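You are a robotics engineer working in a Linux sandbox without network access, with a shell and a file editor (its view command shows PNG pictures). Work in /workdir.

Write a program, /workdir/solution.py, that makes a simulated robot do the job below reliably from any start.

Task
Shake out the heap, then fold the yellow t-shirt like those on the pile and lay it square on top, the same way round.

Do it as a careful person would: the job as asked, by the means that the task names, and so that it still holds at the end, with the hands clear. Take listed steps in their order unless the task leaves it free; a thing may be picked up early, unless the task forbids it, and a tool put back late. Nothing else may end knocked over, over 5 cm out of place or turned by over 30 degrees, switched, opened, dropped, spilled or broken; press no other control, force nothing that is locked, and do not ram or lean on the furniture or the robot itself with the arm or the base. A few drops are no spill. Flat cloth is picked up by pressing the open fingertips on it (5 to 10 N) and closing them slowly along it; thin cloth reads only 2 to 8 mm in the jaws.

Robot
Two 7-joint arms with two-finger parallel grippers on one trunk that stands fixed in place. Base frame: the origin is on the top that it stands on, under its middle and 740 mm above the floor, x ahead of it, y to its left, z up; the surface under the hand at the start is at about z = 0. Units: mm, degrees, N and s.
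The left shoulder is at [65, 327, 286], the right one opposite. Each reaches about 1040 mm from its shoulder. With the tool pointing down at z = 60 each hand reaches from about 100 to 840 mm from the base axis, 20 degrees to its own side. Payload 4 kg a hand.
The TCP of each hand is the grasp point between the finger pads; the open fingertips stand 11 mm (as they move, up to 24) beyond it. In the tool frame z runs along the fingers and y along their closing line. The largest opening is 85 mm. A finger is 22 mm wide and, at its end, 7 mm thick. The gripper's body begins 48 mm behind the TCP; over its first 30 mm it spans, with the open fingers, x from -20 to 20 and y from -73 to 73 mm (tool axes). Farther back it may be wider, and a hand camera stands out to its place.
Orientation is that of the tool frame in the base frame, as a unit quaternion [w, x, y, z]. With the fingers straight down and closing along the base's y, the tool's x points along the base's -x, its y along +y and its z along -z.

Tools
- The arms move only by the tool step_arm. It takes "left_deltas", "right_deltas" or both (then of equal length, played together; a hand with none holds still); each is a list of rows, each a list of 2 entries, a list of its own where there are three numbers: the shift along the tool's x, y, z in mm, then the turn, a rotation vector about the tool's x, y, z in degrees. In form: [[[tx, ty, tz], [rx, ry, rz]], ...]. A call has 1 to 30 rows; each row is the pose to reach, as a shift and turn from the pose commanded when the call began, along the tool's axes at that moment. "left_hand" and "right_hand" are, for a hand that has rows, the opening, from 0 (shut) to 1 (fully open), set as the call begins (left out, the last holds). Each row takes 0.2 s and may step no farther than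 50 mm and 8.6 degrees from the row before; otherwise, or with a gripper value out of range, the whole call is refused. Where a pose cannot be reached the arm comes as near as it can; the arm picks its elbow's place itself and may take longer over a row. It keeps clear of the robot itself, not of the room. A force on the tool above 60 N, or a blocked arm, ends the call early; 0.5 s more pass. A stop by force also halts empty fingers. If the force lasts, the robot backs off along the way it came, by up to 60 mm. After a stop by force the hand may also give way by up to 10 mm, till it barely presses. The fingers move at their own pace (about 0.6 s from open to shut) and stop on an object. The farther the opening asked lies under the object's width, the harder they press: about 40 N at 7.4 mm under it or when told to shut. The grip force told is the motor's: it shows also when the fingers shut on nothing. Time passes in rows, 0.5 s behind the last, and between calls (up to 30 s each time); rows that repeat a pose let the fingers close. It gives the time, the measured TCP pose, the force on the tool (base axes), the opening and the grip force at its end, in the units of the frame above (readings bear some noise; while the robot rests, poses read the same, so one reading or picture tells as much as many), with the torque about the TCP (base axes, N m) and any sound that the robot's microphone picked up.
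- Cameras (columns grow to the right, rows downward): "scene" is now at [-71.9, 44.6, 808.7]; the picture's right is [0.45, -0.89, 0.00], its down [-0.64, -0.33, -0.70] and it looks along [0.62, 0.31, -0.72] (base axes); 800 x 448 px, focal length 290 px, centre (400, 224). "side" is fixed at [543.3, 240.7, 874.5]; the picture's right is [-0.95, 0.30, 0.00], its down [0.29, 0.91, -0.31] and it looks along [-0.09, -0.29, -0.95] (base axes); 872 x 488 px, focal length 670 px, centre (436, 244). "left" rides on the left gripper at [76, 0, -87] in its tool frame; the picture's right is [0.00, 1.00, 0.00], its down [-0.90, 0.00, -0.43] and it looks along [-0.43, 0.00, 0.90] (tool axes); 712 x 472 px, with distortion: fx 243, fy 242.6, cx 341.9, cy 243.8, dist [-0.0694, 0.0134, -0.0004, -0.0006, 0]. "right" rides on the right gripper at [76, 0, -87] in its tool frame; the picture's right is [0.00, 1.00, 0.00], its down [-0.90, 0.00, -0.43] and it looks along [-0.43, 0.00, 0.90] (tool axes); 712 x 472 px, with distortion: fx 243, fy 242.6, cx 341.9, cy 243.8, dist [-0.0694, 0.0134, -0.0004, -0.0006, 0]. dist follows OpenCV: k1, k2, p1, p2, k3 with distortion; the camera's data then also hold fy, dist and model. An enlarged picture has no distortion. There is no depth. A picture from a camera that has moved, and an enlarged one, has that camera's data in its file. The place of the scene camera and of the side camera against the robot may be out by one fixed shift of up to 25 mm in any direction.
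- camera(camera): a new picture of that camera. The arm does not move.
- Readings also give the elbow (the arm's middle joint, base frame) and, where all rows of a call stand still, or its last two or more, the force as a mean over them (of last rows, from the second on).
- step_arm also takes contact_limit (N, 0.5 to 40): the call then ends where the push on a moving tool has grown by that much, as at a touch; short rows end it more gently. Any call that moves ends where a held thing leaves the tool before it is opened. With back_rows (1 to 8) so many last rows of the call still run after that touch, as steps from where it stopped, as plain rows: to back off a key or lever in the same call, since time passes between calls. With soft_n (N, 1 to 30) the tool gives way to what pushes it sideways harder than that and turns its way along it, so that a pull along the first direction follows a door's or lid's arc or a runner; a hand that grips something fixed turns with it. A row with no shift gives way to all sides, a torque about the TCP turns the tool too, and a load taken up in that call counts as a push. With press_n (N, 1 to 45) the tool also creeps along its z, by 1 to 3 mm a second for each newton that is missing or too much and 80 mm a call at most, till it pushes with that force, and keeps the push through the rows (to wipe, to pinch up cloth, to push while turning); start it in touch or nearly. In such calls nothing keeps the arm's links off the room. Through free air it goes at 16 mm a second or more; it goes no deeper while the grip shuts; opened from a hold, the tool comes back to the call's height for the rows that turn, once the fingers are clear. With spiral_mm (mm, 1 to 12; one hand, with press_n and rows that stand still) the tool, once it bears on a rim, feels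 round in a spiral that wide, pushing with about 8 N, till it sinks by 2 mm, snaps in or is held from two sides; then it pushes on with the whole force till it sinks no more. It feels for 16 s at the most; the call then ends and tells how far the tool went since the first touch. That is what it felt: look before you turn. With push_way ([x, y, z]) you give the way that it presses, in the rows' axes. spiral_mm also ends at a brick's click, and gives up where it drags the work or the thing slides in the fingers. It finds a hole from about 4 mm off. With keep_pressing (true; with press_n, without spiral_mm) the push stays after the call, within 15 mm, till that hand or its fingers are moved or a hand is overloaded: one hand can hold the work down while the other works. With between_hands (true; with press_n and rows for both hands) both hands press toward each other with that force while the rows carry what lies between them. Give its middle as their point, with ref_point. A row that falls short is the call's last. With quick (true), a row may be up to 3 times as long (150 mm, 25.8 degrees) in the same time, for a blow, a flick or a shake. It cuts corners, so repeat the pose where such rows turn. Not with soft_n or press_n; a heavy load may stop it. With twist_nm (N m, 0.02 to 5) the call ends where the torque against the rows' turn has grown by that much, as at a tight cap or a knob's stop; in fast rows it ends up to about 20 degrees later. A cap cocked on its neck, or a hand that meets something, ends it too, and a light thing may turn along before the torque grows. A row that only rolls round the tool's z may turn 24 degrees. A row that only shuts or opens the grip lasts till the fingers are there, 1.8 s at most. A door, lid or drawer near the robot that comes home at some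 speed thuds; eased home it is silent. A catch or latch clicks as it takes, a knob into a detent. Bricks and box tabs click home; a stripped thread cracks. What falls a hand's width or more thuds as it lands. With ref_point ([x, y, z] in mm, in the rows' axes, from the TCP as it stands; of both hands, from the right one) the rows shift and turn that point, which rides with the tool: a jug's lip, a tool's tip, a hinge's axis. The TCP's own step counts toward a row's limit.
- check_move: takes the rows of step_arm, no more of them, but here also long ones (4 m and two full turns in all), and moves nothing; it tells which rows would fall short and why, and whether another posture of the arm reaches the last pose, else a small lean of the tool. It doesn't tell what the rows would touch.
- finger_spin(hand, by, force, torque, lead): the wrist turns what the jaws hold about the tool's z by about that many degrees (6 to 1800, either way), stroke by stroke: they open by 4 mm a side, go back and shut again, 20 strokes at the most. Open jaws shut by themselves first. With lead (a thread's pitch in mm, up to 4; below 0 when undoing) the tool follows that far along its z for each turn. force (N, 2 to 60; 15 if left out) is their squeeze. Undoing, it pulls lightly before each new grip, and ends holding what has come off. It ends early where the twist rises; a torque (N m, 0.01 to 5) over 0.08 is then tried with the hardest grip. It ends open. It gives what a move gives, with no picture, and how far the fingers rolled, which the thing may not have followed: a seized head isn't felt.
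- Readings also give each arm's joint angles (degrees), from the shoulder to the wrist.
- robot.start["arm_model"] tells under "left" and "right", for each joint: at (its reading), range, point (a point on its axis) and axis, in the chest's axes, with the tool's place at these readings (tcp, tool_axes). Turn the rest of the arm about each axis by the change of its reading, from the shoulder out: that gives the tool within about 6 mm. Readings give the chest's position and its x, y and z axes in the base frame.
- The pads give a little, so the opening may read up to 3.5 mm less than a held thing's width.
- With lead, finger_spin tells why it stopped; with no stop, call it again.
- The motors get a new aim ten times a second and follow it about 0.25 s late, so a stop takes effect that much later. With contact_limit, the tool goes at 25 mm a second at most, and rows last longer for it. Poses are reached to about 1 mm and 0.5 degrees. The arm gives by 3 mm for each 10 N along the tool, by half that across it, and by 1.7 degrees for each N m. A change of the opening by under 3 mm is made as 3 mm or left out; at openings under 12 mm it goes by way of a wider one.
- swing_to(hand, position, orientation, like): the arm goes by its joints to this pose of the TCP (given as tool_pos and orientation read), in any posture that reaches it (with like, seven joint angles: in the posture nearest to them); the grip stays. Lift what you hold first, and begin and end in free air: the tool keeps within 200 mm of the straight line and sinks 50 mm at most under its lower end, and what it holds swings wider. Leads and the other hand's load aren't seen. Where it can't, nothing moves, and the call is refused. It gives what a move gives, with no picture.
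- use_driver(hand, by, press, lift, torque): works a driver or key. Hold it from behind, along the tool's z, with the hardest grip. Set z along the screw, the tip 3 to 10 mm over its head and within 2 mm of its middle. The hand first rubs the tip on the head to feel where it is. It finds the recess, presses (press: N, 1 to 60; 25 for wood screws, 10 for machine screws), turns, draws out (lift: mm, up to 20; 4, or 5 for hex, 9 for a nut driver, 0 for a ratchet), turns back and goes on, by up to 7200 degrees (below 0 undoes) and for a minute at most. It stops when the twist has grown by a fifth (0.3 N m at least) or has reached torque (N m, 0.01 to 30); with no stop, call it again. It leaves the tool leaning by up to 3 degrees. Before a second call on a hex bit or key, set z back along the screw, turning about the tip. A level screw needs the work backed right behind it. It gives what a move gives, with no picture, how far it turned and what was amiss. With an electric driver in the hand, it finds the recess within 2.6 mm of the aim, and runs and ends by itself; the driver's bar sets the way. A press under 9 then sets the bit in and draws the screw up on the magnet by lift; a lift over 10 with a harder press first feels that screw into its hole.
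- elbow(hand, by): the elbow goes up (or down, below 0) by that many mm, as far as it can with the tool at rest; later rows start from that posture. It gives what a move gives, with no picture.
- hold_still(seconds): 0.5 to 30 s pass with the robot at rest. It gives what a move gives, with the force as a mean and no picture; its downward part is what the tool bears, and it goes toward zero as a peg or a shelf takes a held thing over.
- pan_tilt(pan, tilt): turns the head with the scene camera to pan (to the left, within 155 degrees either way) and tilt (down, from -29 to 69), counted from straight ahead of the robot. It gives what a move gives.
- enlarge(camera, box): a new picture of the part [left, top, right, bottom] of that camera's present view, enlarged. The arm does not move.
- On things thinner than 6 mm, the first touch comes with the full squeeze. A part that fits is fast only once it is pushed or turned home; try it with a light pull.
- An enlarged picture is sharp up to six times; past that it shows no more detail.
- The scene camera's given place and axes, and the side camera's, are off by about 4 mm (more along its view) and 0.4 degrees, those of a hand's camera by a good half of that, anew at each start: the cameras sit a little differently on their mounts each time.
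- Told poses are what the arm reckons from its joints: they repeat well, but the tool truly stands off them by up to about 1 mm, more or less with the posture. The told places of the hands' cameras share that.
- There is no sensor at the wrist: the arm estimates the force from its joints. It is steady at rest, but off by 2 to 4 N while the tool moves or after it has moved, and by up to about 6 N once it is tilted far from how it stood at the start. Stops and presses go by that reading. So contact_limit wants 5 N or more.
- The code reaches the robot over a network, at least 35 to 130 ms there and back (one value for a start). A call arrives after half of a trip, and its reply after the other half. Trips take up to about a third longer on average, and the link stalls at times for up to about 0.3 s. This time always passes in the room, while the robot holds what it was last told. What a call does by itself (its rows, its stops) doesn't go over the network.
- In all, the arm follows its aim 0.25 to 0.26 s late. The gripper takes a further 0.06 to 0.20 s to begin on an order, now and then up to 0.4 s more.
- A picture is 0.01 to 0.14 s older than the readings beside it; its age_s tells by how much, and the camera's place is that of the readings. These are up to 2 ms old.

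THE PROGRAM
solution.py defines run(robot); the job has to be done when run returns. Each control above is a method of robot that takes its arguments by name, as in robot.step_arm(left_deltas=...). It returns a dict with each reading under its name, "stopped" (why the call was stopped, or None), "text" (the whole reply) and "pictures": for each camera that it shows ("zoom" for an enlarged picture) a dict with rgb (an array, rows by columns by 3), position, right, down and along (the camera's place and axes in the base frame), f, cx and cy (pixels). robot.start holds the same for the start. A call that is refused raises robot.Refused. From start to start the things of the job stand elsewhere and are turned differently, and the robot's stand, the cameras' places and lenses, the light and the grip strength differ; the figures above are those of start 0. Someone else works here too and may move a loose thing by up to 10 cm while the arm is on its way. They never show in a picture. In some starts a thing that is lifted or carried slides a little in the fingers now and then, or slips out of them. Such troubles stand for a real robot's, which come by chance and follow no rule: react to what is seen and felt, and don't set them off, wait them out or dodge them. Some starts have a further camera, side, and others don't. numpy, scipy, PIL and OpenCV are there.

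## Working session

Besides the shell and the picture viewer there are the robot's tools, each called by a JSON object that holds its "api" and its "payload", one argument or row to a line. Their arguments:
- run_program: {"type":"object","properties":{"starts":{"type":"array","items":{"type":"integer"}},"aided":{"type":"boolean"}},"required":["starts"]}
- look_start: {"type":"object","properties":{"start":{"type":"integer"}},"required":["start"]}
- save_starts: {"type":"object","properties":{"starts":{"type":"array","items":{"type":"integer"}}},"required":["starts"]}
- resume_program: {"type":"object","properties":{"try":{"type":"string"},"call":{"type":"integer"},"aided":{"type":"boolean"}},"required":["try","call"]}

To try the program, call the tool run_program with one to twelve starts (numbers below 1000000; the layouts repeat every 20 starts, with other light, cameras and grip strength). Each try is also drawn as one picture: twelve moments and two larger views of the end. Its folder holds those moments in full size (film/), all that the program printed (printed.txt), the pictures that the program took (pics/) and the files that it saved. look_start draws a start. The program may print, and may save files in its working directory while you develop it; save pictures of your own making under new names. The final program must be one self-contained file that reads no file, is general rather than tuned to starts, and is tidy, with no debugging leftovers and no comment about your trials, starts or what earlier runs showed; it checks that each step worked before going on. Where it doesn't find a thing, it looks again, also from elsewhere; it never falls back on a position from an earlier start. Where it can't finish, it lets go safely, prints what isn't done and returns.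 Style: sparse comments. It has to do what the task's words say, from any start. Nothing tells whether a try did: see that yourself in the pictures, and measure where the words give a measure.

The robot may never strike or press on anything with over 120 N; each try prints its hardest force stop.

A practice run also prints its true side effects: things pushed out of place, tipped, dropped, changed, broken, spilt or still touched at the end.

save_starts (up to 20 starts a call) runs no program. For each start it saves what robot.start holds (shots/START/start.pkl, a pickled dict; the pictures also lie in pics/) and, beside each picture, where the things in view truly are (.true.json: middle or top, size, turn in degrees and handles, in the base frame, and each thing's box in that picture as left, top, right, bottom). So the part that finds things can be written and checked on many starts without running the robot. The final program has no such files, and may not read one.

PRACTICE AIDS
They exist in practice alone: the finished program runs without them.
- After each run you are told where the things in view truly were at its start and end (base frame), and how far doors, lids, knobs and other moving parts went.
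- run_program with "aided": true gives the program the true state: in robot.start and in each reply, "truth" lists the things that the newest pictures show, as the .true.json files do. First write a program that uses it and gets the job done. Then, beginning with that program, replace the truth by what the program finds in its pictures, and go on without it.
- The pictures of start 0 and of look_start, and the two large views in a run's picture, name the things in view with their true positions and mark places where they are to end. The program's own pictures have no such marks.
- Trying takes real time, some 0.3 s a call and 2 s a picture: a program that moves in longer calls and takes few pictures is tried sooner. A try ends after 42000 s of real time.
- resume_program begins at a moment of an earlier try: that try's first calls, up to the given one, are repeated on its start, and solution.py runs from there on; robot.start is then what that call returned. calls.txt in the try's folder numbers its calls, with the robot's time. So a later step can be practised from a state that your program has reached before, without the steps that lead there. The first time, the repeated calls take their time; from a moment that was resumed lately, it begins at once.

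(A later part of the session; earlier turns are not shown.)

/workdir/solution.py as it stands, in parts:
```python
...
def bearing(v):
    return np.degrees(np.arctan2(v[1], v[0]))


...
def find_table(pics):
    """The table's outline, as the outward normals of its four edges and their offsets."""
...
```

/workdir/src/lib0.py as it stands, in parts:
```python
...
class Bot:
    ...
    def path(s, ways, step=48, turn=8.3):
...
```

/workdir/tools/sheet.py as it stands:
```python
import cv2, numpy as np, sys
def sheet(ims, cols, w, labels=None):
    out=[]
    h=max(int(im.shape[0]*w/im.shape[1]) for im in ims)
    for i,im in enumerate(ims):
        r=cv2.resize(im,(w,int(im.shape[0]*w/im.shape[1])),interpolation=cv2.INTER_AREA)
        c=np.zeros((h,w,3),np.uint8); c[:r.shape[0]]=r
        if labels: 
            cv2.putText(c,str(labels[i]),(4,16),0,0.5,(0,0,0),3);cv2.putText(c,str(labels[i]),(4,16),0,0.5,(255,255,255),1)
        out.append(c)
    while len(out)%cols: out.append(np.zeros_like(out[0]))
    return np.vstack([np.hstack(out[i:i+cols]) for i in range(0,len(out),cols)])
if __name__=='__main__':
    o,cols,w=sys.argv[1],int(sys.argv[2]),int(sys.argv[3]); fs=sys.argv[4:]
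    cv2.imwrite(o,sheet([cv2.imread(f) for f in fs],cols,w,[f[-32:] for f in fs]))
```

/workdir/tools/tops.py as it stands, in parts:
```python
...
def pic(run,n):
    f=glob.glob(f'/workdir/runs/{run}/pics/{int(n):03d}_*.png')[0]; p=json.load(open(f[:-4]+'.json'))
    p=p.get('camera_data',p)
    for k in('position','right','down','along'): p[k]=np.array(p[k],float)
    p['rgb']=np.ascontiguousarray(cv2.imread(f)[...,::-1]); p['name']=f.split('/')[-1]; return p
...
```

View /workdir/v/a.png

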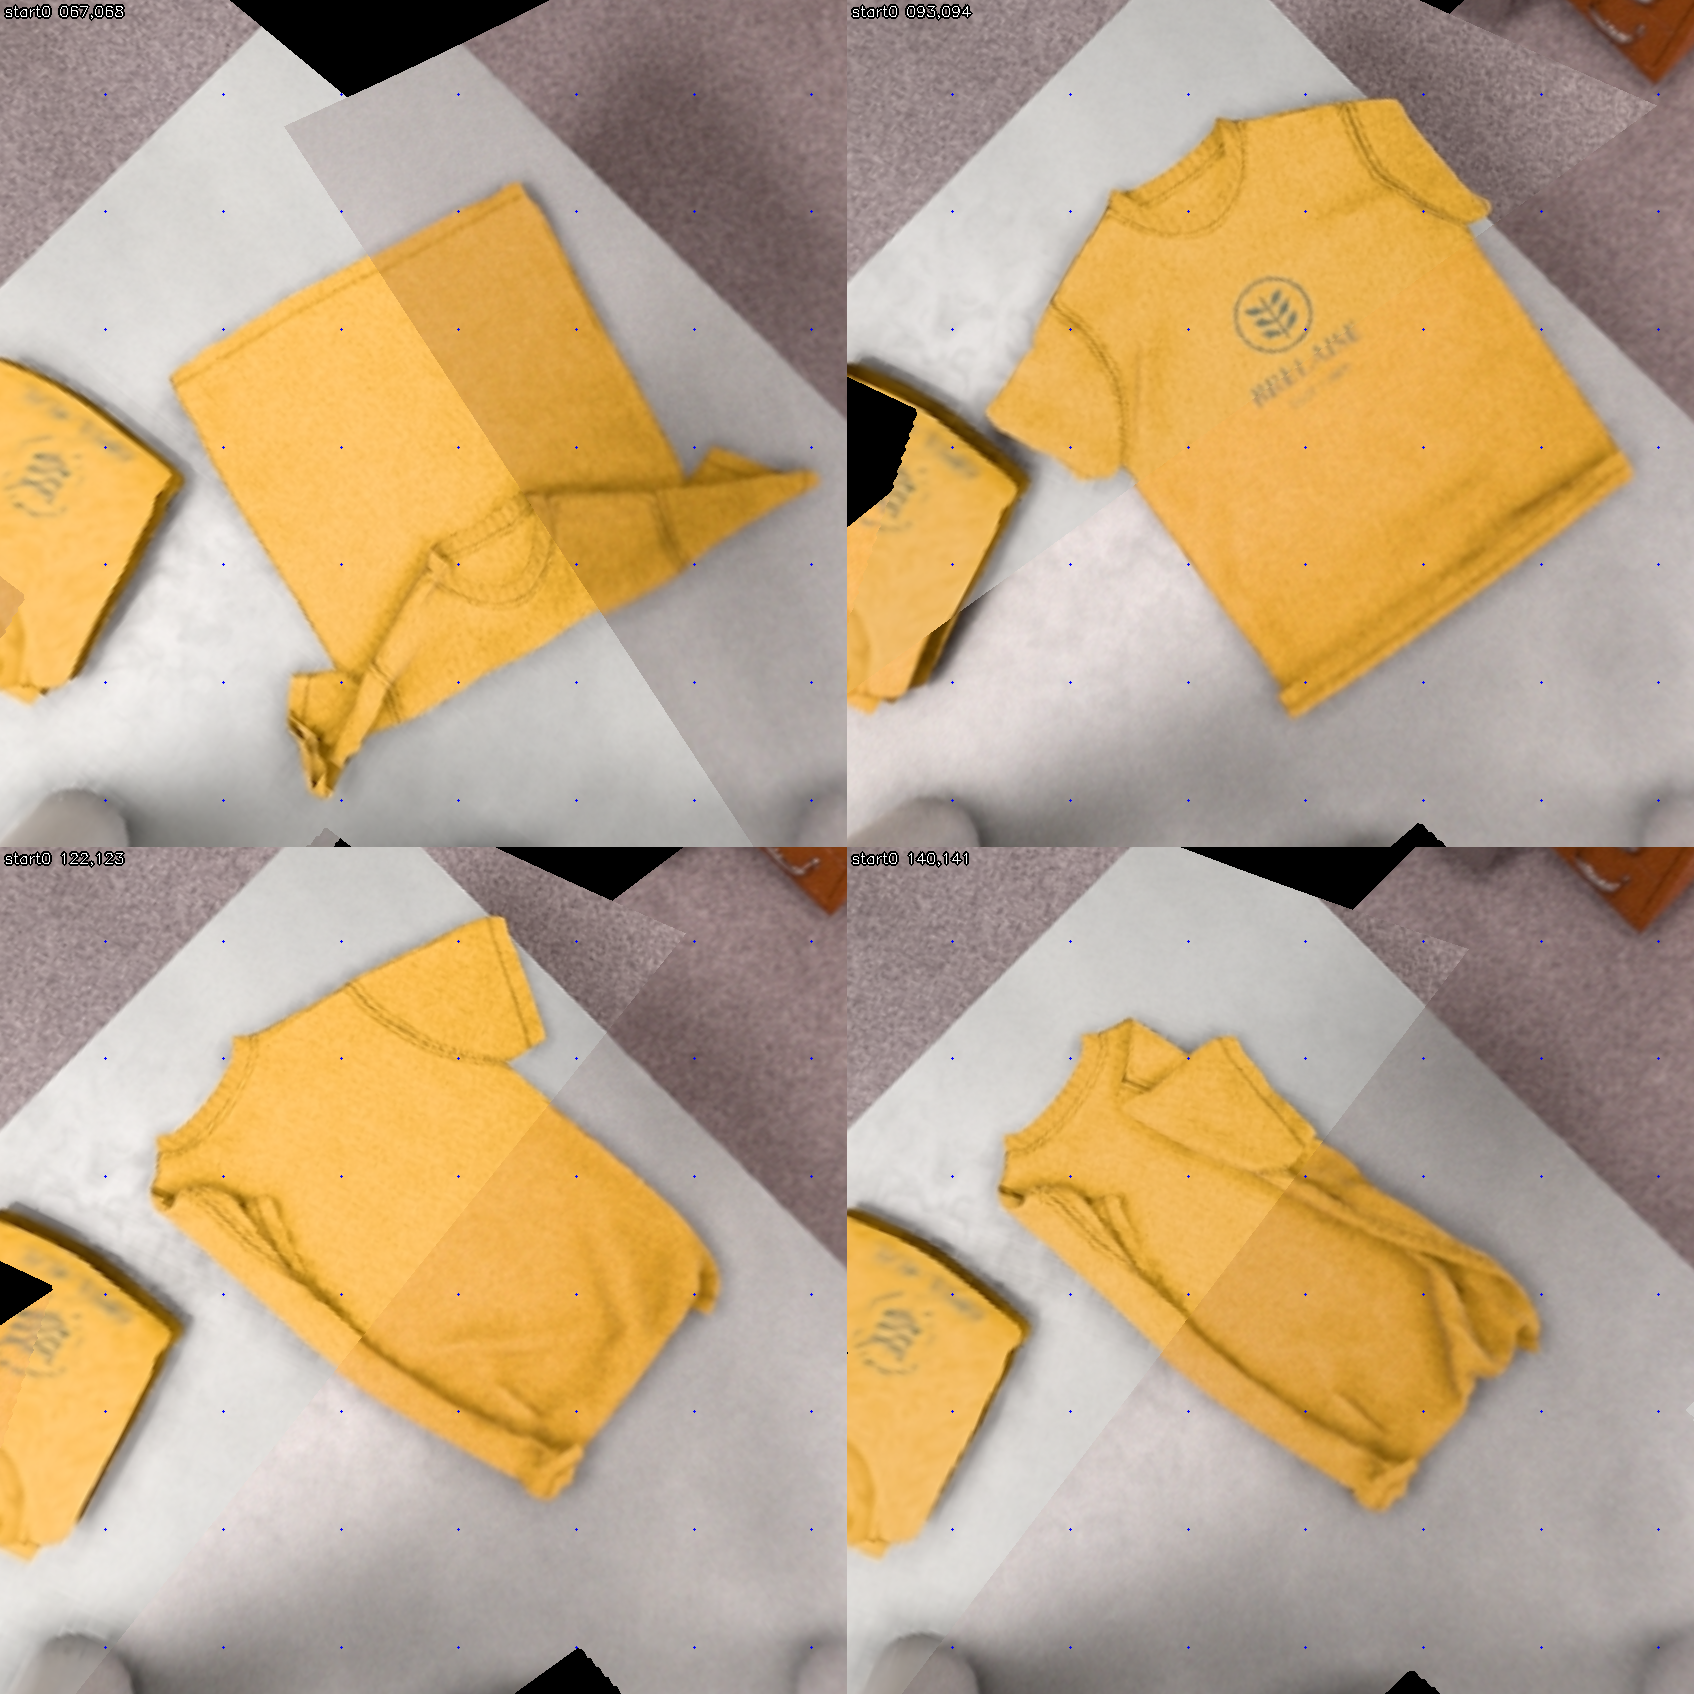

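```bash
cd /workdir && python tools/tops.py v/a.png h=420 r=1.75 cols=4 c=400,0 007_start12 all 007_start4 all c=400,200 007_start2 all 007_start7 all 007_start18 all; for i in 12 4 2 7 18; do echo == $i; grep -E -A1 "spread/hang.*STOP|spread/hang [0-9]{2} .*F" runs/007_start$i/log.txt | grep -v "^--" | sed -e 's/q\[[^]]*\]//g' | cut -c1-200; done
```

```text
== 12
  #47 t=78.0 spread/hang 4 L[277. 243. 419.] F[ 0. -2.  1.] w2.8  R[ 496. -323.  420.] F[-2.  5. -1.] w2.3  STOP stopped in row 4 (right hand): the force on the tool changed by as much as was asked; t
  #48 t=81.0 spread/hang 10 L[280. 235. 420.] F[-1. -0.  2.] w2.8  R[ 492. -316.  419.] F[-1.  3.  1.] w2.3   
  #49 camera scene truth [[407, -86, 221], [500, -331, 409], [473, -135, 87], [274, 245, 397]] [385, 109, 181] 0.25 415.0
  #81 t=127.5 spread/hang 6 L[292. 205. 419.] F[ 2. -2.  0.] w3.9  R[ 481. -285.  418.] F[-5.  3. -2.] w2.8  STOP stopped in row 5 (right hand): the force on the tool changed by as much as was asked; 
  #82 camera scene truth [[466, -73, 211], [472, -265, 395], [376, -159, 126], [293, 219, 370]] [322, 96, 229] 0.24 420.0
  #83 t=131.2 spread/hang 10 L[298. 192. 419.] F[ 1. -0.  2.] w3.9  R[ 475. -271.  419.] F[-1.  0. -1.] w2.8   
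  #84 camera scene truth [[461, -63, 184], [466, -252, 396], [500, -118, 128], [300, 207, 371]] [354, 107, 218] 0.21 421.0
  #85 t=133.3 spread/hang 3 L[289. 212. 419.] F[ 2. -3.  1.] w3.9  R[ 484. -292.  419.] F[-4.  5. -1.] w2.8  STOP stopped in row 2 (left hand): the force on the tool changed by as much as was asked; t
span 527
== 4
  #46 t=68.9 spread/hang 7 L[535. 106. 419.] F[-1. -4.  1.] w4.4  R[ 294. -225.  419.] F[ 4.  3. -1.] w4.8  STOP stopped in row 4 (right hand): the force on the tool changed by as much as was asked; t
  #47 camera scene truth [[407, -67, 119], [281, -217, 351], [287, -246, 399], [535, 77, 357]] [467, -34, 368] 0.17 423.0
  #48 t=72.0 spread/hang 10 L[529.  97. 419.] F[ 2. -2. -1.] w4.4  R[ 303. -213.  419.] F[2. 1. 1.] w4.8   
  #49 camera scene truth [[531, -147, 161], [307, -215, 347], [296, -234, 399], [540, 67, 357]] [462, -30, 349] 0.3 423.0
  #50 t=73.8 spread/hang 5 L[538. 107. 420.] F[-3. -4. -0.] w4.4  R[ 293. -227.  420.] F[ 4.  4. -0.] w4.8  STOP stopped in row 2 (left hand): the force on the tool changed by as much as was asked; th
  #51 camera scene truth [[422, -77, 121], [292, -225, 348], [286, -248, 399], [541, 78, 356]] [468, -34, 372] 0.17 423.0
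  #82 t=114.1 spread/hang 5 L[560. 140. 420.] F[-0. -3. -0.] w5.5  R[ 270. -258.  419.] F[4. 4. 2.] w4.8  STOP stopped in row 3 (right hand): the force on the tool changed by as much as was asked; the
  #83 camera scene truth [[457, -71, 215], [275, -257, 365], [256, -279, 389], [552, 130, 407]] [416, -55, 299] 0.16 428.0
  #84 t=117.1 spread/hang 10 L[552. 131. 421.] F[-0. -1.  1.] w5.5  R[ 278. -247.  420.] F[ 0. -1.  1.] w4.8   
  #85 camera scene truth [[535, -121, 235], [286, -248, 366], [262, -268, 391], [545, 120, 408]] [429, -67, 277] 0.24 429.0
  #86 t=119.0 spread/hang 4 L[562. 141. 417.] F[-2. -4. -1.] w5.5  R[ 270. -260.  418.] F[ 2.  4. -1.] w4.8  STOP stopped in row 2 (right hand): the force on the tool changed by as much as was asked; 
span 483
== 2
  #46 t=71.4 spread/hang 5 L[414. 515. 418.] F[-1. -5. -1.] w3.6  R[381. -53. 420.] F[-1.  6. -1.] w4.8  STOP stopped in row 5 (right hand): the force on the tool changed by as much as was asked; the 
  #47 camera scene truth [[414, 530, 394], [368, 279, 237], [381, -63, 401], [414, 231, 200]] [386, 0, 363] 0.16 430.0
  #48 t=74.1 spread/hang 10 L[412. 503. 418.] F[-0. -2.  1.] w3.6  R[380. -39. 420.] F[-1.  3.  0.] w4.5   
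  #49 camera scene truth [[412, 518, 395], [481, 266, 247], [380, -50, 401], [548, 212, 241]] [397, 3, 357] 0.27 432.0
  #50 t=76.0 spread/hang 2 L[415. 516. 419.] F[-0. -6. -1.] w3.6  R[380. -55. 418.] F[ 0.  7. -1.] w4.5  STOP stopped in row 2 (left hand): the force on the tool changed by as much as was asked; the c
span 558
  #80 t=119.5 spread/hang 5 L[411. 472. 419.] F[ 0. -5.  1.] w3.9  R[384. -10. 419.] F[ 0.  5. -1.] w4.5  STOP stopped in row 3 (right hand): the force on the tool changed by as much as was asked; the
  #81 camera scene truth [[375, 489, 223], [394, 222, 154], [383, -19, 396], [441, 475, 239]] [403, 207, 249] 0.14 420.0
  #82 t=122.4 spread/hang 10 L[410. 460. 419.] F[-0. -1. -0.] w3.9  R[384.   4. 419.] F[-1.  4. -0.] w4.5   
  #83 camera scene truth [[461, 458, 227], [418, 224, 136], [383, -7, 396], [514, 474, 266]] [465, 205, 250] 0.26 420.0
  #84 t=124.3 spread/hang 4 L[412. 473. 418.] F[ 0. -6.  0.] w3.9  R[384. -14. 418.] F[-0.  6. -0.] w4.5  STOP stopped in row 2 (left hand): the force on the tool changed by as much as was asked; the 
span 474
== 7
  #48 t=74.2 spread/hang 10 L[640. 453. 418.] F[-2. -2. -1.] w3.2  R[346. -61. 420.] F[ 2.  2. -1.] w2.9   
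  #49 camera scene truth [[433, 182, 222], [342, -69, 409], [517, 39, 111], [649, 468, 401]] [610, 290, 190] 0.3 422.0
  #81 t=119.2 spread/hang 4 L[634. 443. 420.] F[-3. -4. -0.] w1.9  R[352. -52. 419.] F[3. 4. 0.] w3.2  STOP stopped in row 4 (left hand): the force on the tool changed by as much as was asked; the com
  #82 t=122.0 spread/hang 10 L[628. 432. 421.] F[-2. -0.  0.] w1.9  R[360. -39. 421.] F[ 2.  2. -0.] w3.2   
  #83 camera scene truth [[378, 62, 52], [507, 360, 44], [629, 441, 389], [355, -47, 398]] [443, 221, 331] 0.2 417.0
  #84 t=123.9 spread/hang 2 L[639. 446. 415.] F[-3. -3.  0.] w1.9  R[350. -54. 418.] F[4. 4. 0.] w3.2  STOP stopped in row 2 (left hand): the force on the tool changed by as much as was asked; the com
span 564
== 18
  #47 t=76.1 spread/hang 4 L[403. 556. 419.] F[ 1. -1. -0.] w3.9  R[371. -53. 419.] F[ 1. -0.  2.] w0.0  STOP stopped in row 4 (right hand): the held thing left the tool; the commanded pose is now the
LOST the cloth slipped out
  #64 t=106.5 spread/hang 10 L[404. 548. 418.] F[ 1. -3. -0.] w3.9  R[371. -45. 420.] F[1. 2. 1.] w2.3   
  #65 camera scene truth [[360, 210, 218], [371, -51, 387], [385, 178, 83], [403, 563, 403]] [442, 402, 180] 0.21 416.0
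  #97 t=156.0 spread/hang 5 L[401. 502. 418.] F[ 1. -5. -1.] w3.9  R[374.   0. 418.] F[0. 4. 1.] w5.5  STOP stopped in row 3 (left hand): the force on the tool changed by as much as was asked; the com
  #98 camera scene truth [[358, -24, 330], [363, 208, 154], [400, 510, 403], [341, -4, 361]] [371, 246, 294] 0.18 423.0
  #99 t=159.1 spread/hang 10 L[400. 489. 419.] F[-0. -1. -0.] w3.9  R[375.  13. 419.] F[1. 2. 0.] w5.5   
  #100 camera scene truth [[368, -11, 325], [490, 187, 176], [399, 497, 404], [350, 9, 356]] [352, 246, 280] 0.28 422.0
  #101 t=161.1 spread/hang 3 L[402. 505. 420.] F[ 1. -6. -1.] w3.9  R[373.  -3. 419.] F[2. 6. 1.] w5.5  STOP stopped in row 2 (left hand): the force on the tool changed by as much as was asked; the co
span 494
```

View /workdir/v/a.png

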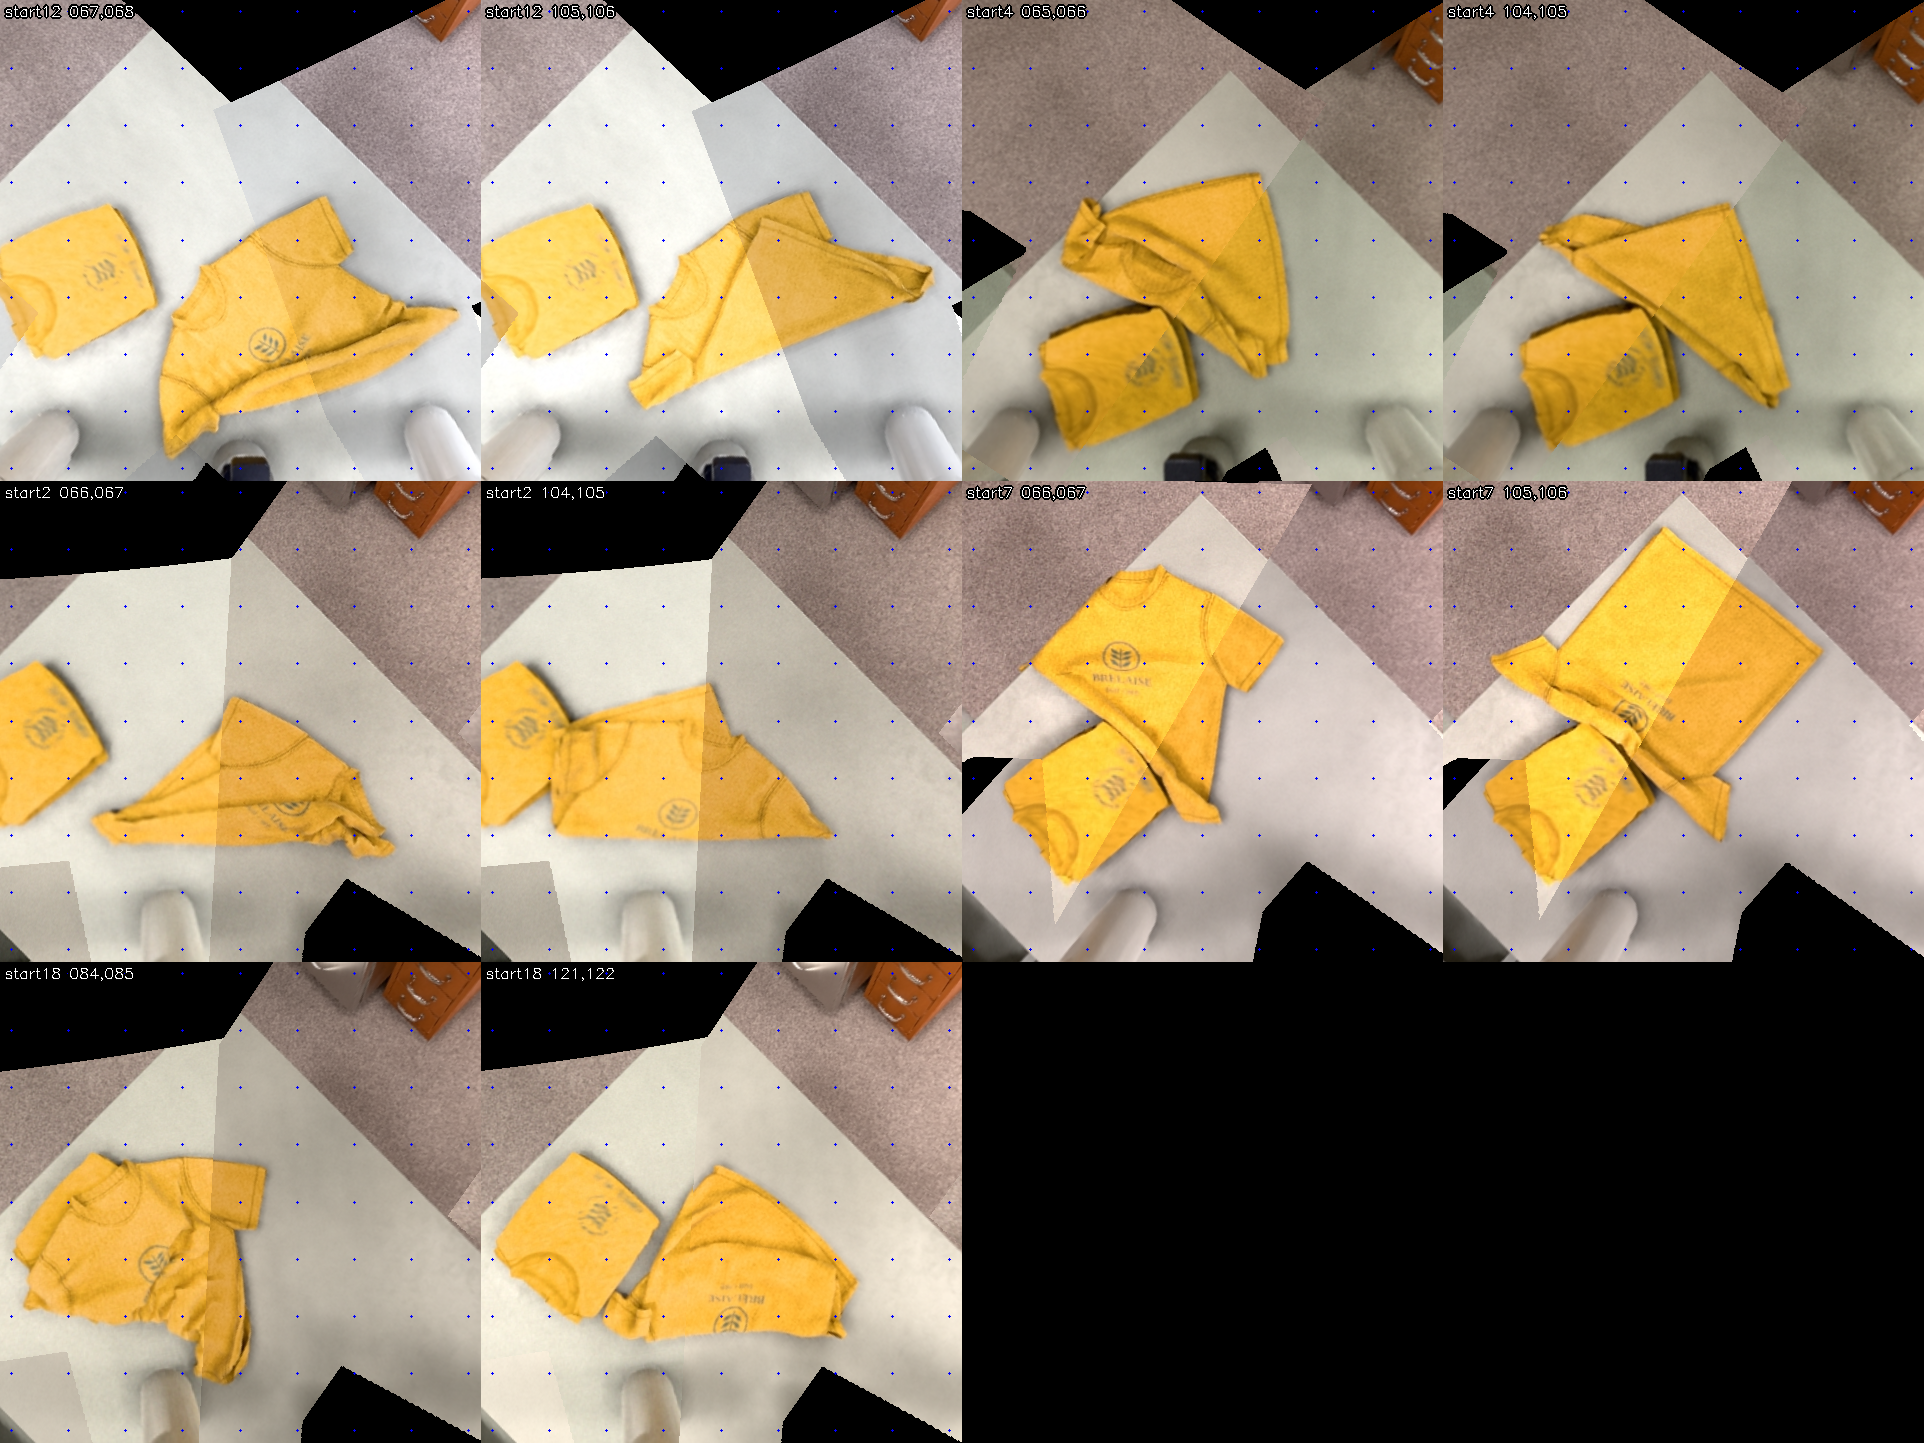

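```bash
cd /workdir
sed -n 1,3p runs/007_start0/calls.txt; grep -n -B3 -A3 " 12[3-5]\." runs/007_start0/calls.txt | cut -c1-120 | head -20; python - <<'E'
import sys; sys.path[:0]=['/workdir','/workdir/tools']
import solution as S, numpy as np
from tops import pic
ps=[pic('007_start0',n) for n in (6,8,9,11,12)]
N,o=S.find_table(ps); print(S.bearing(N[0]),o)
E
```

```text
1 7.4 s swing_to
2 15.2 s swing_to
3 16.6 s pan_tilt
79-79 118.2 s camera
80-80 120.2 s step_arm
81-81 121.5 s step_arm
82:82 124.1 s step_arm
83:83 124.2 s camera
84:84 124.3 s camera
85-85 127.1 s step_arm
86-86 129.7 s step_arm
87-87 130.7 s step_arm
45.0 [658. 268. 664. 530.]
```

```bash
cd /workdir && ls -la . src tools && wc -l src/*
```

```text
.:
total 108
drwxr-xr-x  9 agent agent  4096 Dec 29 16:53 .
drwxr-xr-x 22 root  root   4096 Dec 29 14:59 ..
-rwxr-xr-x  1 agent agent   288 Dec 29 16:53 build.sh
drwxr-xr-x  2 agent agent  4096 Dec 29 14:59 pics
drwxr-xr-x 41 agent agent  4096 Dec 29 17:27 runs
drwxr-xr-x 22 agent agent  4096 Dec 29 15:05 shots
-rw-r--r--  1 agent agent 63752 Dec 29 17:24 solution.py
drwxr-xr-x  2 agent agent  4096 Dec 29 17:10 src
drwxr-xr-x  3 agent agent  4096 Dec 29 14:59 start0
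drwxr-xr-x  2 agent agent  4096 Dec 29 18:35 tools
drwxr-xr-x  2 agent agent  4096 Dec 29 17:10 v

src:
total 108
drwxr-xr-x 2 agent agent  4096 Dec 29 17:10 .
drwxr-xr-x 9 agent agent  4096 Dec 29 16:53 ..
-rw-r--r-- 1 agent agent  2901 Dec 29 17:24 devlog.py
-rw-r--r-- 1 agent agent   645 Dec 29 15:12 e2.py
-rw-r--r-- 1 agent agent  5633 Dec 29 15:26 e3.py
-rw-r--r-- 1 agent agent  1419 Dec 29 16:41 e4.py
-rw-r--r-- 1 agent agent   663 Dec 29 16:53 head.py
-rw-r--r-- 1 agent agent 29544 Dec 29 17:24 job.py
-rw-r--r-- 1 agent agent  4591 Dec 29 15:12 lib0.py
-rw-r--r-- 1 agent agent  8789 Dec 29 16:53 motion.py
-rw-r--r-- 1 agent agent  7709 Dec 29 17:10 room.py
-rw-r--r-- 1 agent agent  7554 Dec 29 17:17 shirt.py
-rw-r--r-- 1 agent agent  6592 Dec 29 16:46 vision.py

tools:
total 80
drwxr-xr-x 2 agent agent  4096 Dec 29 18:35 .
drwxr-xr-x 9 agent agent  4096 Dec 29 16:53 ..
-rwxr-xr-x 1 agent agent    42 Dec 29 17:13 brief.sh
-rw-r--r-- 1 agent agent   434 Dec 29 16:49 env.py
-rw-r--r-- 1 agent agent   960 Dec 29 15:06 geo.py
-rw-r--r-- 1 agent agent   631 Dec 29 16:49 layouts.py
-rw-r--r-- 1 agent agent  4138 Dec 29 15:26 mock.py
-rw-r--r-- 1 agent agent  2150 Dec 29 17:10 plans.py
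-rw-r--r-- 1 agent agent   941 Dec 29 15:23 reach.py
-rw-r--r-- 1 agent agent   800 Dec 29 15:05 sheet.py
-rw-r--r-- 1 agent agent 10940 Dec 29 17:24 sim.py
-rw-r--r-- 1 agent agent   470 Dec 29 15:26 t_mock.py
-rw-r--r-- 1 agent agent   677 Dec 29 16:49 t_pile.py
-rw-r--r-- 1 agent agent   399 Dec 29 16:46 t_table.py
-rw-r--r-- 1 agent agent  5613 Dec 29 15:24 tables.pkl
-rw-r--r-- 1 agent agent  1900 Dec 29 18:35 tops.py
   36 src/devlog.py
   13 src/e2.py
   96 src/e3.py
   21 src/e4.py
   38 src/head.py
  531 src/job.py
   83 src/lib0.py
  171 src/motion.py
  156 src/room.py
  150 src/shirt.py
  147 src/vision.py
 1442 total
```

```bash
cd /workdir && cat src/head.py src/devlog.py src/motion.py
```

```text
import itertools

import cv2
import numpy as np
from scipy import ndimage as ndi, optimize, stats
from scipy.spatial.transform import Rotation as Rot

UP = np.array([0.0, 0.0, 1.0])


def vec(*parts):
    return np.hstack(parts).astype(float)


def norm(v):
    return np.linalg.norm(v, axis=-1)


def unit(v):
    return np.asarray(v, float) / (norm(v) + 1e-9)


def way(degrees):
    return np.array([np.cos(np.radians(degrees)), np.sin(np.radians(degrees))])


def bearing(v):
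    return np.degrees(np.arctan2(v[1], v[0]))


def across(v):
    return np.array([-v[1], v[0]])


def wrap(degrees, span=360.0):
    return (degrees + span / 2) % span - span / 2


import time, pickle, sys, traceback
np.set_printoptions(precision=0, suppress=True, linewidth=200)
LOGFILE = None; SNAP = True
def log(*a):
    global LOGFILE
    LOGFILE = LOGFILE or open('log.txt', 'w')
    print(*a, file=LOGFILE, flush=True)
class Logged:
    def __init__(s, robot):
        s.r = robot; s.start = robot.start; s.Refused = robot.Refused; s.t0 = time.time(); s.n = 0; s.truth = None; s.all = robot.start.get('truth')
        s.keep(robot.start)
    def keep(s, r):
        T = [t for t in r.get('truth') or [] if 'own_corners' in t]
        if T: s.truth = T[0]
        return bool(T)
    def __getattr__(s, name):
        def call(**kw):
            L = getattr(s.r, name)(**kw); s.n += 1
            who = [f.name for f in traceback.extract_stack()[:-1] if f.name[0] not in '<_' and f.name not in ('move', 'picture', 'call', 'run', 'swing', 'go')][-2:]
            if name in ('camera', 'enlarge'):
                if s.keep(L): log(f"  #{s.n} {name} {kw['camera']} truth", np.array(s.truth['own_corners']).astype(int).tolist(), np.array(s.truth['neck']).astype(int).tolist(), s.truth['lies_open'], s.truth['top_z'])
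                else: log(f"  #{s.n} {name} {kw['camera']}")
            elif name == 'check_move': log(f"  #{s.n} check", {k: v for k, v in L.items() if k != 'pictures'})
            elif 'time' in L:
                ex = [l for l in L['text'].split('\n') if not l.startswith(('left_', 'right_', 'chest', 'head', 'time', 'left joints', 'right joints'))]
                n = len(kw.get('left_deltas') or kw.get('right_deltas') or [])
                hs = [h for h in ('left', 'right') if h + '_deltas' in kw or kw.get('hand') == h]
                log(f"  #{s.n} t={L['time']} {'/'.join(who)} {name if name != 'step_arm' else n}", *[f"{h[0].upper()}{vec(L[h+'_tool_pos'])} F{vec(L[h+'_ft_force'])} w{L[h+'_grip_width']} q{vec(L[h+'_joint angles'])}" for h in hs], 'STOP ' + str(L['stopped']) if L['stopped'] else '', 'NOTE ' + str(ex) if ex else '')
                if SNAP and name == 'step_arm' and (who[-1] in ('hang', 'lay', 'turn_over', 'stack', 'take_tail') and n > 4 or who[-1] == 'pinch' and n == 1 and 'press_n' not in kw and not any(k.endswith('_hand') for k in kw)):
                    for c in ['scene'] + (hs if who[-1] in ('pinch', 'turn_over', 'stack') and who[0] in ('take_edge', 'stack', 'spread_by_hem', 'fold_first_side', 'fold_second_side', 'fold_in_half', 'work') and len(hs) == 2 else []): s.camera(camera=c)
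            return L
        return call
DUMPS = [0]
def dump(sight):
    im = np.dstack([sight.known * 90 + sight.ink * 160, sight.known * 90 + sight.cloth * 120 - sight.ink * 200, sight.known * 90 + sight.cloth * 160 - sight.ink * 200]).clip(0, 255).astype(np.uint8)
    DUMPS[0] += 1; cv2.imwrite(f'sight{DUMPS[0]:02d}.png', np.ascontiguousarray(im[::-1, ::-1].transpose(1, 0, 2))); log('   sight', DUMPS[0], sight.grid.centre)
# ---------------------------------------------------------------- arms

LEFT, RIGHT = HANDS = ('left', 'right')
OTHER = {LEFT: RIGHT, RIGHT: LEFT}
TIP = 24.0  # the shut fingertips stand this far beyond the TCP
WRIST_PLAY = 158.0


def pose(xy, z, yaw, lean=(0, 0)):
    """Place of the shut fingertips, bearing of the camera's side, and the fingers' lean as a level vector in degrees."""
    return vec(xy[:2], z, yaw, lean)


def pointing(lean):
    angle = norm(lean)[..., None]
    return np.concatenate([np.radians(lean) * np.sinc(angle / 180), -np.cos(np.radians(angle))], -1)


class Arms:
    def __init__(self, robot):
        self.robot, self.now = robot, robot.start
        self.shoulder, self.links, self.pose = {}, {}, {}
        for hand in HANDS:
            model = robot.start['arm_model'][hand]
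            joints = np.array(model['point']) + robot.start['chest position']
            self.shoulder[hand] = vec(joints[0][:2], joints[1][2])
            ends = np.vstack([joints[[1, 3, 5]], vec(model['tcp']) + robot.start['chest position']])
            self.links[hand] = norm(np.diff(ends, axis=0)) + [0, 0, TIP]
            self.pose[hand] = self.read_pose(hand, 0)

    def turn(self, hand):
        return Rot.from_quat(np.roll(self.now[hand + '_orientation'], -1))

    def tip(self, hand):
        return vec(self.now[hand + '_tool_pos']) + self.turn(hand).apply(UP * TIP)

    def width(self, hand):
        return self.now[hand + '_grip_width']

    def force(self, hand):
        return vec(self.now[hand + '_ft_force'])

    def read_pose(self, hand, near):
        fingers = self.turn(hand).apply(UP)
        lean = unit(fingers[:2]) * np.degrees(np.arccos(np.clip(-fingers[2], -1, 1)))
        level = Rot.from_rotvec(vec(across(lean), 0), degrees=True) * self.turn(hand)
        return vec(self.tip(hand), near + wrap(bearing(level.apply([1, 0, 0])) - near), lean)

    def at(self, hand, xy=None, z=None, yaw=None, lean=None):
        """The hand's present pose with these parts changed."""
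        p = self.pose[hand]
        return pose(*[old if new is None else new for old, new in zip((p[:2], p[2], p[3], p[4:]), (xy, z, yaw, lean))])

    def heading(self, hand, p):
        return bearing(vec(p)[:2] - self.shoulder[hand][:2])

    def plain(self, hand, xy, z):
        return pose(xy, z, self.heading(hand, xy))

    def bends(self, hand, p, lean):
        """Turn of the arm, then its shoulder, elbow and wrist angles, with the elbow uppermost."""
        upper, fore, tool = self.links[hand]
        fingers = pointing(lean)
        d = p[:3] - tool * fingers - self.shoulder[hand]
        r, z = norm(d[..., :2]), d[..., 2]
        elbow = np.arccos(np.clip((r * r + z * z - upper ** 2 - fore ** 2) / (2 * upper * fore), -1, 1))
        shoulder = np.arctan2(r, z) - np.arctan2(fore * np.sin(elbow), upper + fore * np.cos(elbow))
        outward = (d[..., :2] * fingers[..., :2]).sum(-1) / r
        wrist = np.arccos(outward * np.sin(shoulder + elbow) + fingers[..., 2] * np.cos(shoulder + elbow))
        return np.degrees([np.arctan2(d[..., 1], d[..., 0]), shoulder, elbow, wrist])

    def reaching_lean(self, hand, p, along=None, limit=100):
        """The lean nearest to the pose's own, changed along one bearing, with which the arm gets there."""
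        heading = self.heading(hand, p)
        changes = np.arange(-limit, limit, .5)
        leans = p[4:] + changes[np.argsort(np.abs(changes)), None] * way(heading if along is None else along)
        turn, _, elbow, wrist = self.bends(hand, p, leans)
        good = (elbow > 28) & (elbow < 139) & (wrist < 106) & (np.abs(wrap(turn - heading)) < 60)
        return leans[good.argmax()] if good.any() else None

    def orientation(self, hand, p):
        lean = self.reaching_lean(hand, p)
        lean = p[4:] if lean is None else lean
        heading = self.heading(hand, p)
        yaw = np.clip(p[3], heading - WRIST_PLAY, heading + WRIST_PLAY)
        return Rot.from_rotvec(vec(-across(lean), 0), degrees=True) * Rot.from_euler('ZX', [yaw, 180], degrees=True)

    def swing(self, hand, p):
        turn, shoulder, elbow, wrist = self.bends(hand, p, self.reaching_lean(hand, p))
        side = 1 if hand == RIGHT else -1
        like = vec(side * turn, shoulder, 0, elbow, 0, wrist, wrap(turn - p[3]))
        orientation = self.orientation(hand, p)
        self.now = self.robot.swing_to(hand=hand, position=(p[:3] - orientation.apply(UP * TIP)).tolist(),
                                       orientation=np.roll(orientation.as_quat(), 1).tolist(), like=like.tolist())
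        self.pose[hand] = p

    def aimed(self, hand):
        """The TCP's commanded place and turn: a pressing tool stands back from its aim."""
        fingers = self.turn(hand).apply(UP)
        push = -self.force(hand) @ fingers
        return vec(self.now[hand + '_tool_pos']) + fingers * .3 * push * (push > 5), self.turn(hand)

    def rows(self, ways, step, twist):
        """Cuts a list of {hand: pose} into rows of TCP places and turns, no longer than step and twist."""
        hands = [h for h in HANDS if any(h in w for w in ways)]
        at = {h: self.pose[h] for h in hands}
        rows = [{h: self.aimed(h) for h in hands}]
        for goal in ways:
            goal = {h: goal.get(h, at[h]) for h in hands}
            fine = [rows[-1]]
            n = int(max(np.abs(goal[h] - at[h]).max() for h in hands) / 12) + 1
            for k in np.arange(1, n + 1) / n:
                poses = {h: at[h] + (goal[h] - at[h]) * k for h in hands}
                turns = {h: self.orientation(h, p) for h, p in poses.items()}
                fine.append({h: (poses[h][:3] - turns[h].apply(UP * TIP), turns[h]) for h in hands})
            cost = np.cumsum([0] + [max(max(norm(b[h][0] - a[h][0]) / step,
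                                            np.degrees((a[h][1].inv() * b[h][1]).magnitude()) / twist)
                                        for h in hands) + 1e-6 for a, b in zip(fine, fine[1:])])
            for c in np.linspace(0, cost[-1], int(np.ceil(cost[-1])) + 1)[1:]:
                i = min(np.searchsorted(cost, c), n)
                a, b, k = fine[i - 1], fine[i], (c - cost[i - 1]) / (cost[i] - cost[i - 1])
                rows.append({h: (a[h][0] + k * (b[h][0] - a[h][0]),
                                 a[h][1] * Rot.from_rotvec(k * (a[h][1].inv() * b[h][1]).as_rotvec())) for h in hands})
            at = goal
        return rows[1:], at

    def deltas(self, rows):
        call = {}
        for hand in rows[0]:
            origin, turn = self.aimed(hand)
            call[hand + '_deltas'] = [[turn.inv().apply(r[hand][0] - origin).tolist(),
                                       (turn.inv() * r[hand][1]).as_rotvec(degrees=True).tolist()] for r in rows]
        return call

    def move(self, *ways, step=46, grip=None, **options):
        """Runs through the poses, with the openings (mm) set first; tells whether the hands got to the last."""
        grip = grip or {}
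        ways = [{**{h: self.pose[h] for h in grip}, **(ways[0] if ways else {})}, *ways[1:]]
        if step > 48:
            options['quick'] = True
        rows, goal = self.rows(ways, step, 16 if step > 48 else 8)
        for first in range(0, len(rows), 30):
            part = rows[first:first + 30]
            self.now = self.robot.step_arm(**self.deltas(part), **{h + '_hand': w / 85 for h, w in grip.items()}, **options)
            if self.now['stopped'] or any(norm(self.aimed(h)[0] - part[-1][h][0]) > 8 for h in goal):
                break
        arrived = all(norm(self.tip(h) - goal[h][:3]) < 14 for h in goal)
        for hand, p in goal.items():
            self.pose[hand] = p if arrived else self.read_pose(hand, p[3])
        return arrived

    def can(self, *ways):
        rows, _ = self.rows(ways, 140, 24)
        return 'short' not in self.robot.check_move(**self.deltas(rows[:30]))['text']

    def viewpoint(self, hand, target, z=400):
        """A pose from which the hand's camera has the target in the middle of its free view."""
        heading = self.heading(hand, target)
        for tilt in sorted(np.arange(-30, 60, 2.0), key=lambda t: abs(t - 6)):
            s, c = np.sin(np.radians(tilt)), np.cos(np.radians(tilt))
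            back = 76 * c - 111 * s + (z + 76 * s + 111 * c) * np.tan(np.radians(tilt - 6))
            p = pose(target[:2] - way(heading) * back, z, heading, way(heading) * tilt)
            out = (p[:2] - self.shoulder[hand][:2]) @ way(heading)
            if out > 230 and self.reaching_lean(hand, p, limit=.5) is not None:
                return p
        return self.plain(hand, self.shoulder[hand][:2] + way(heading) * 300, z)

    def picture(self, camera):
        return self.robot.camera(camera=camera)['pictures'][camera]
```

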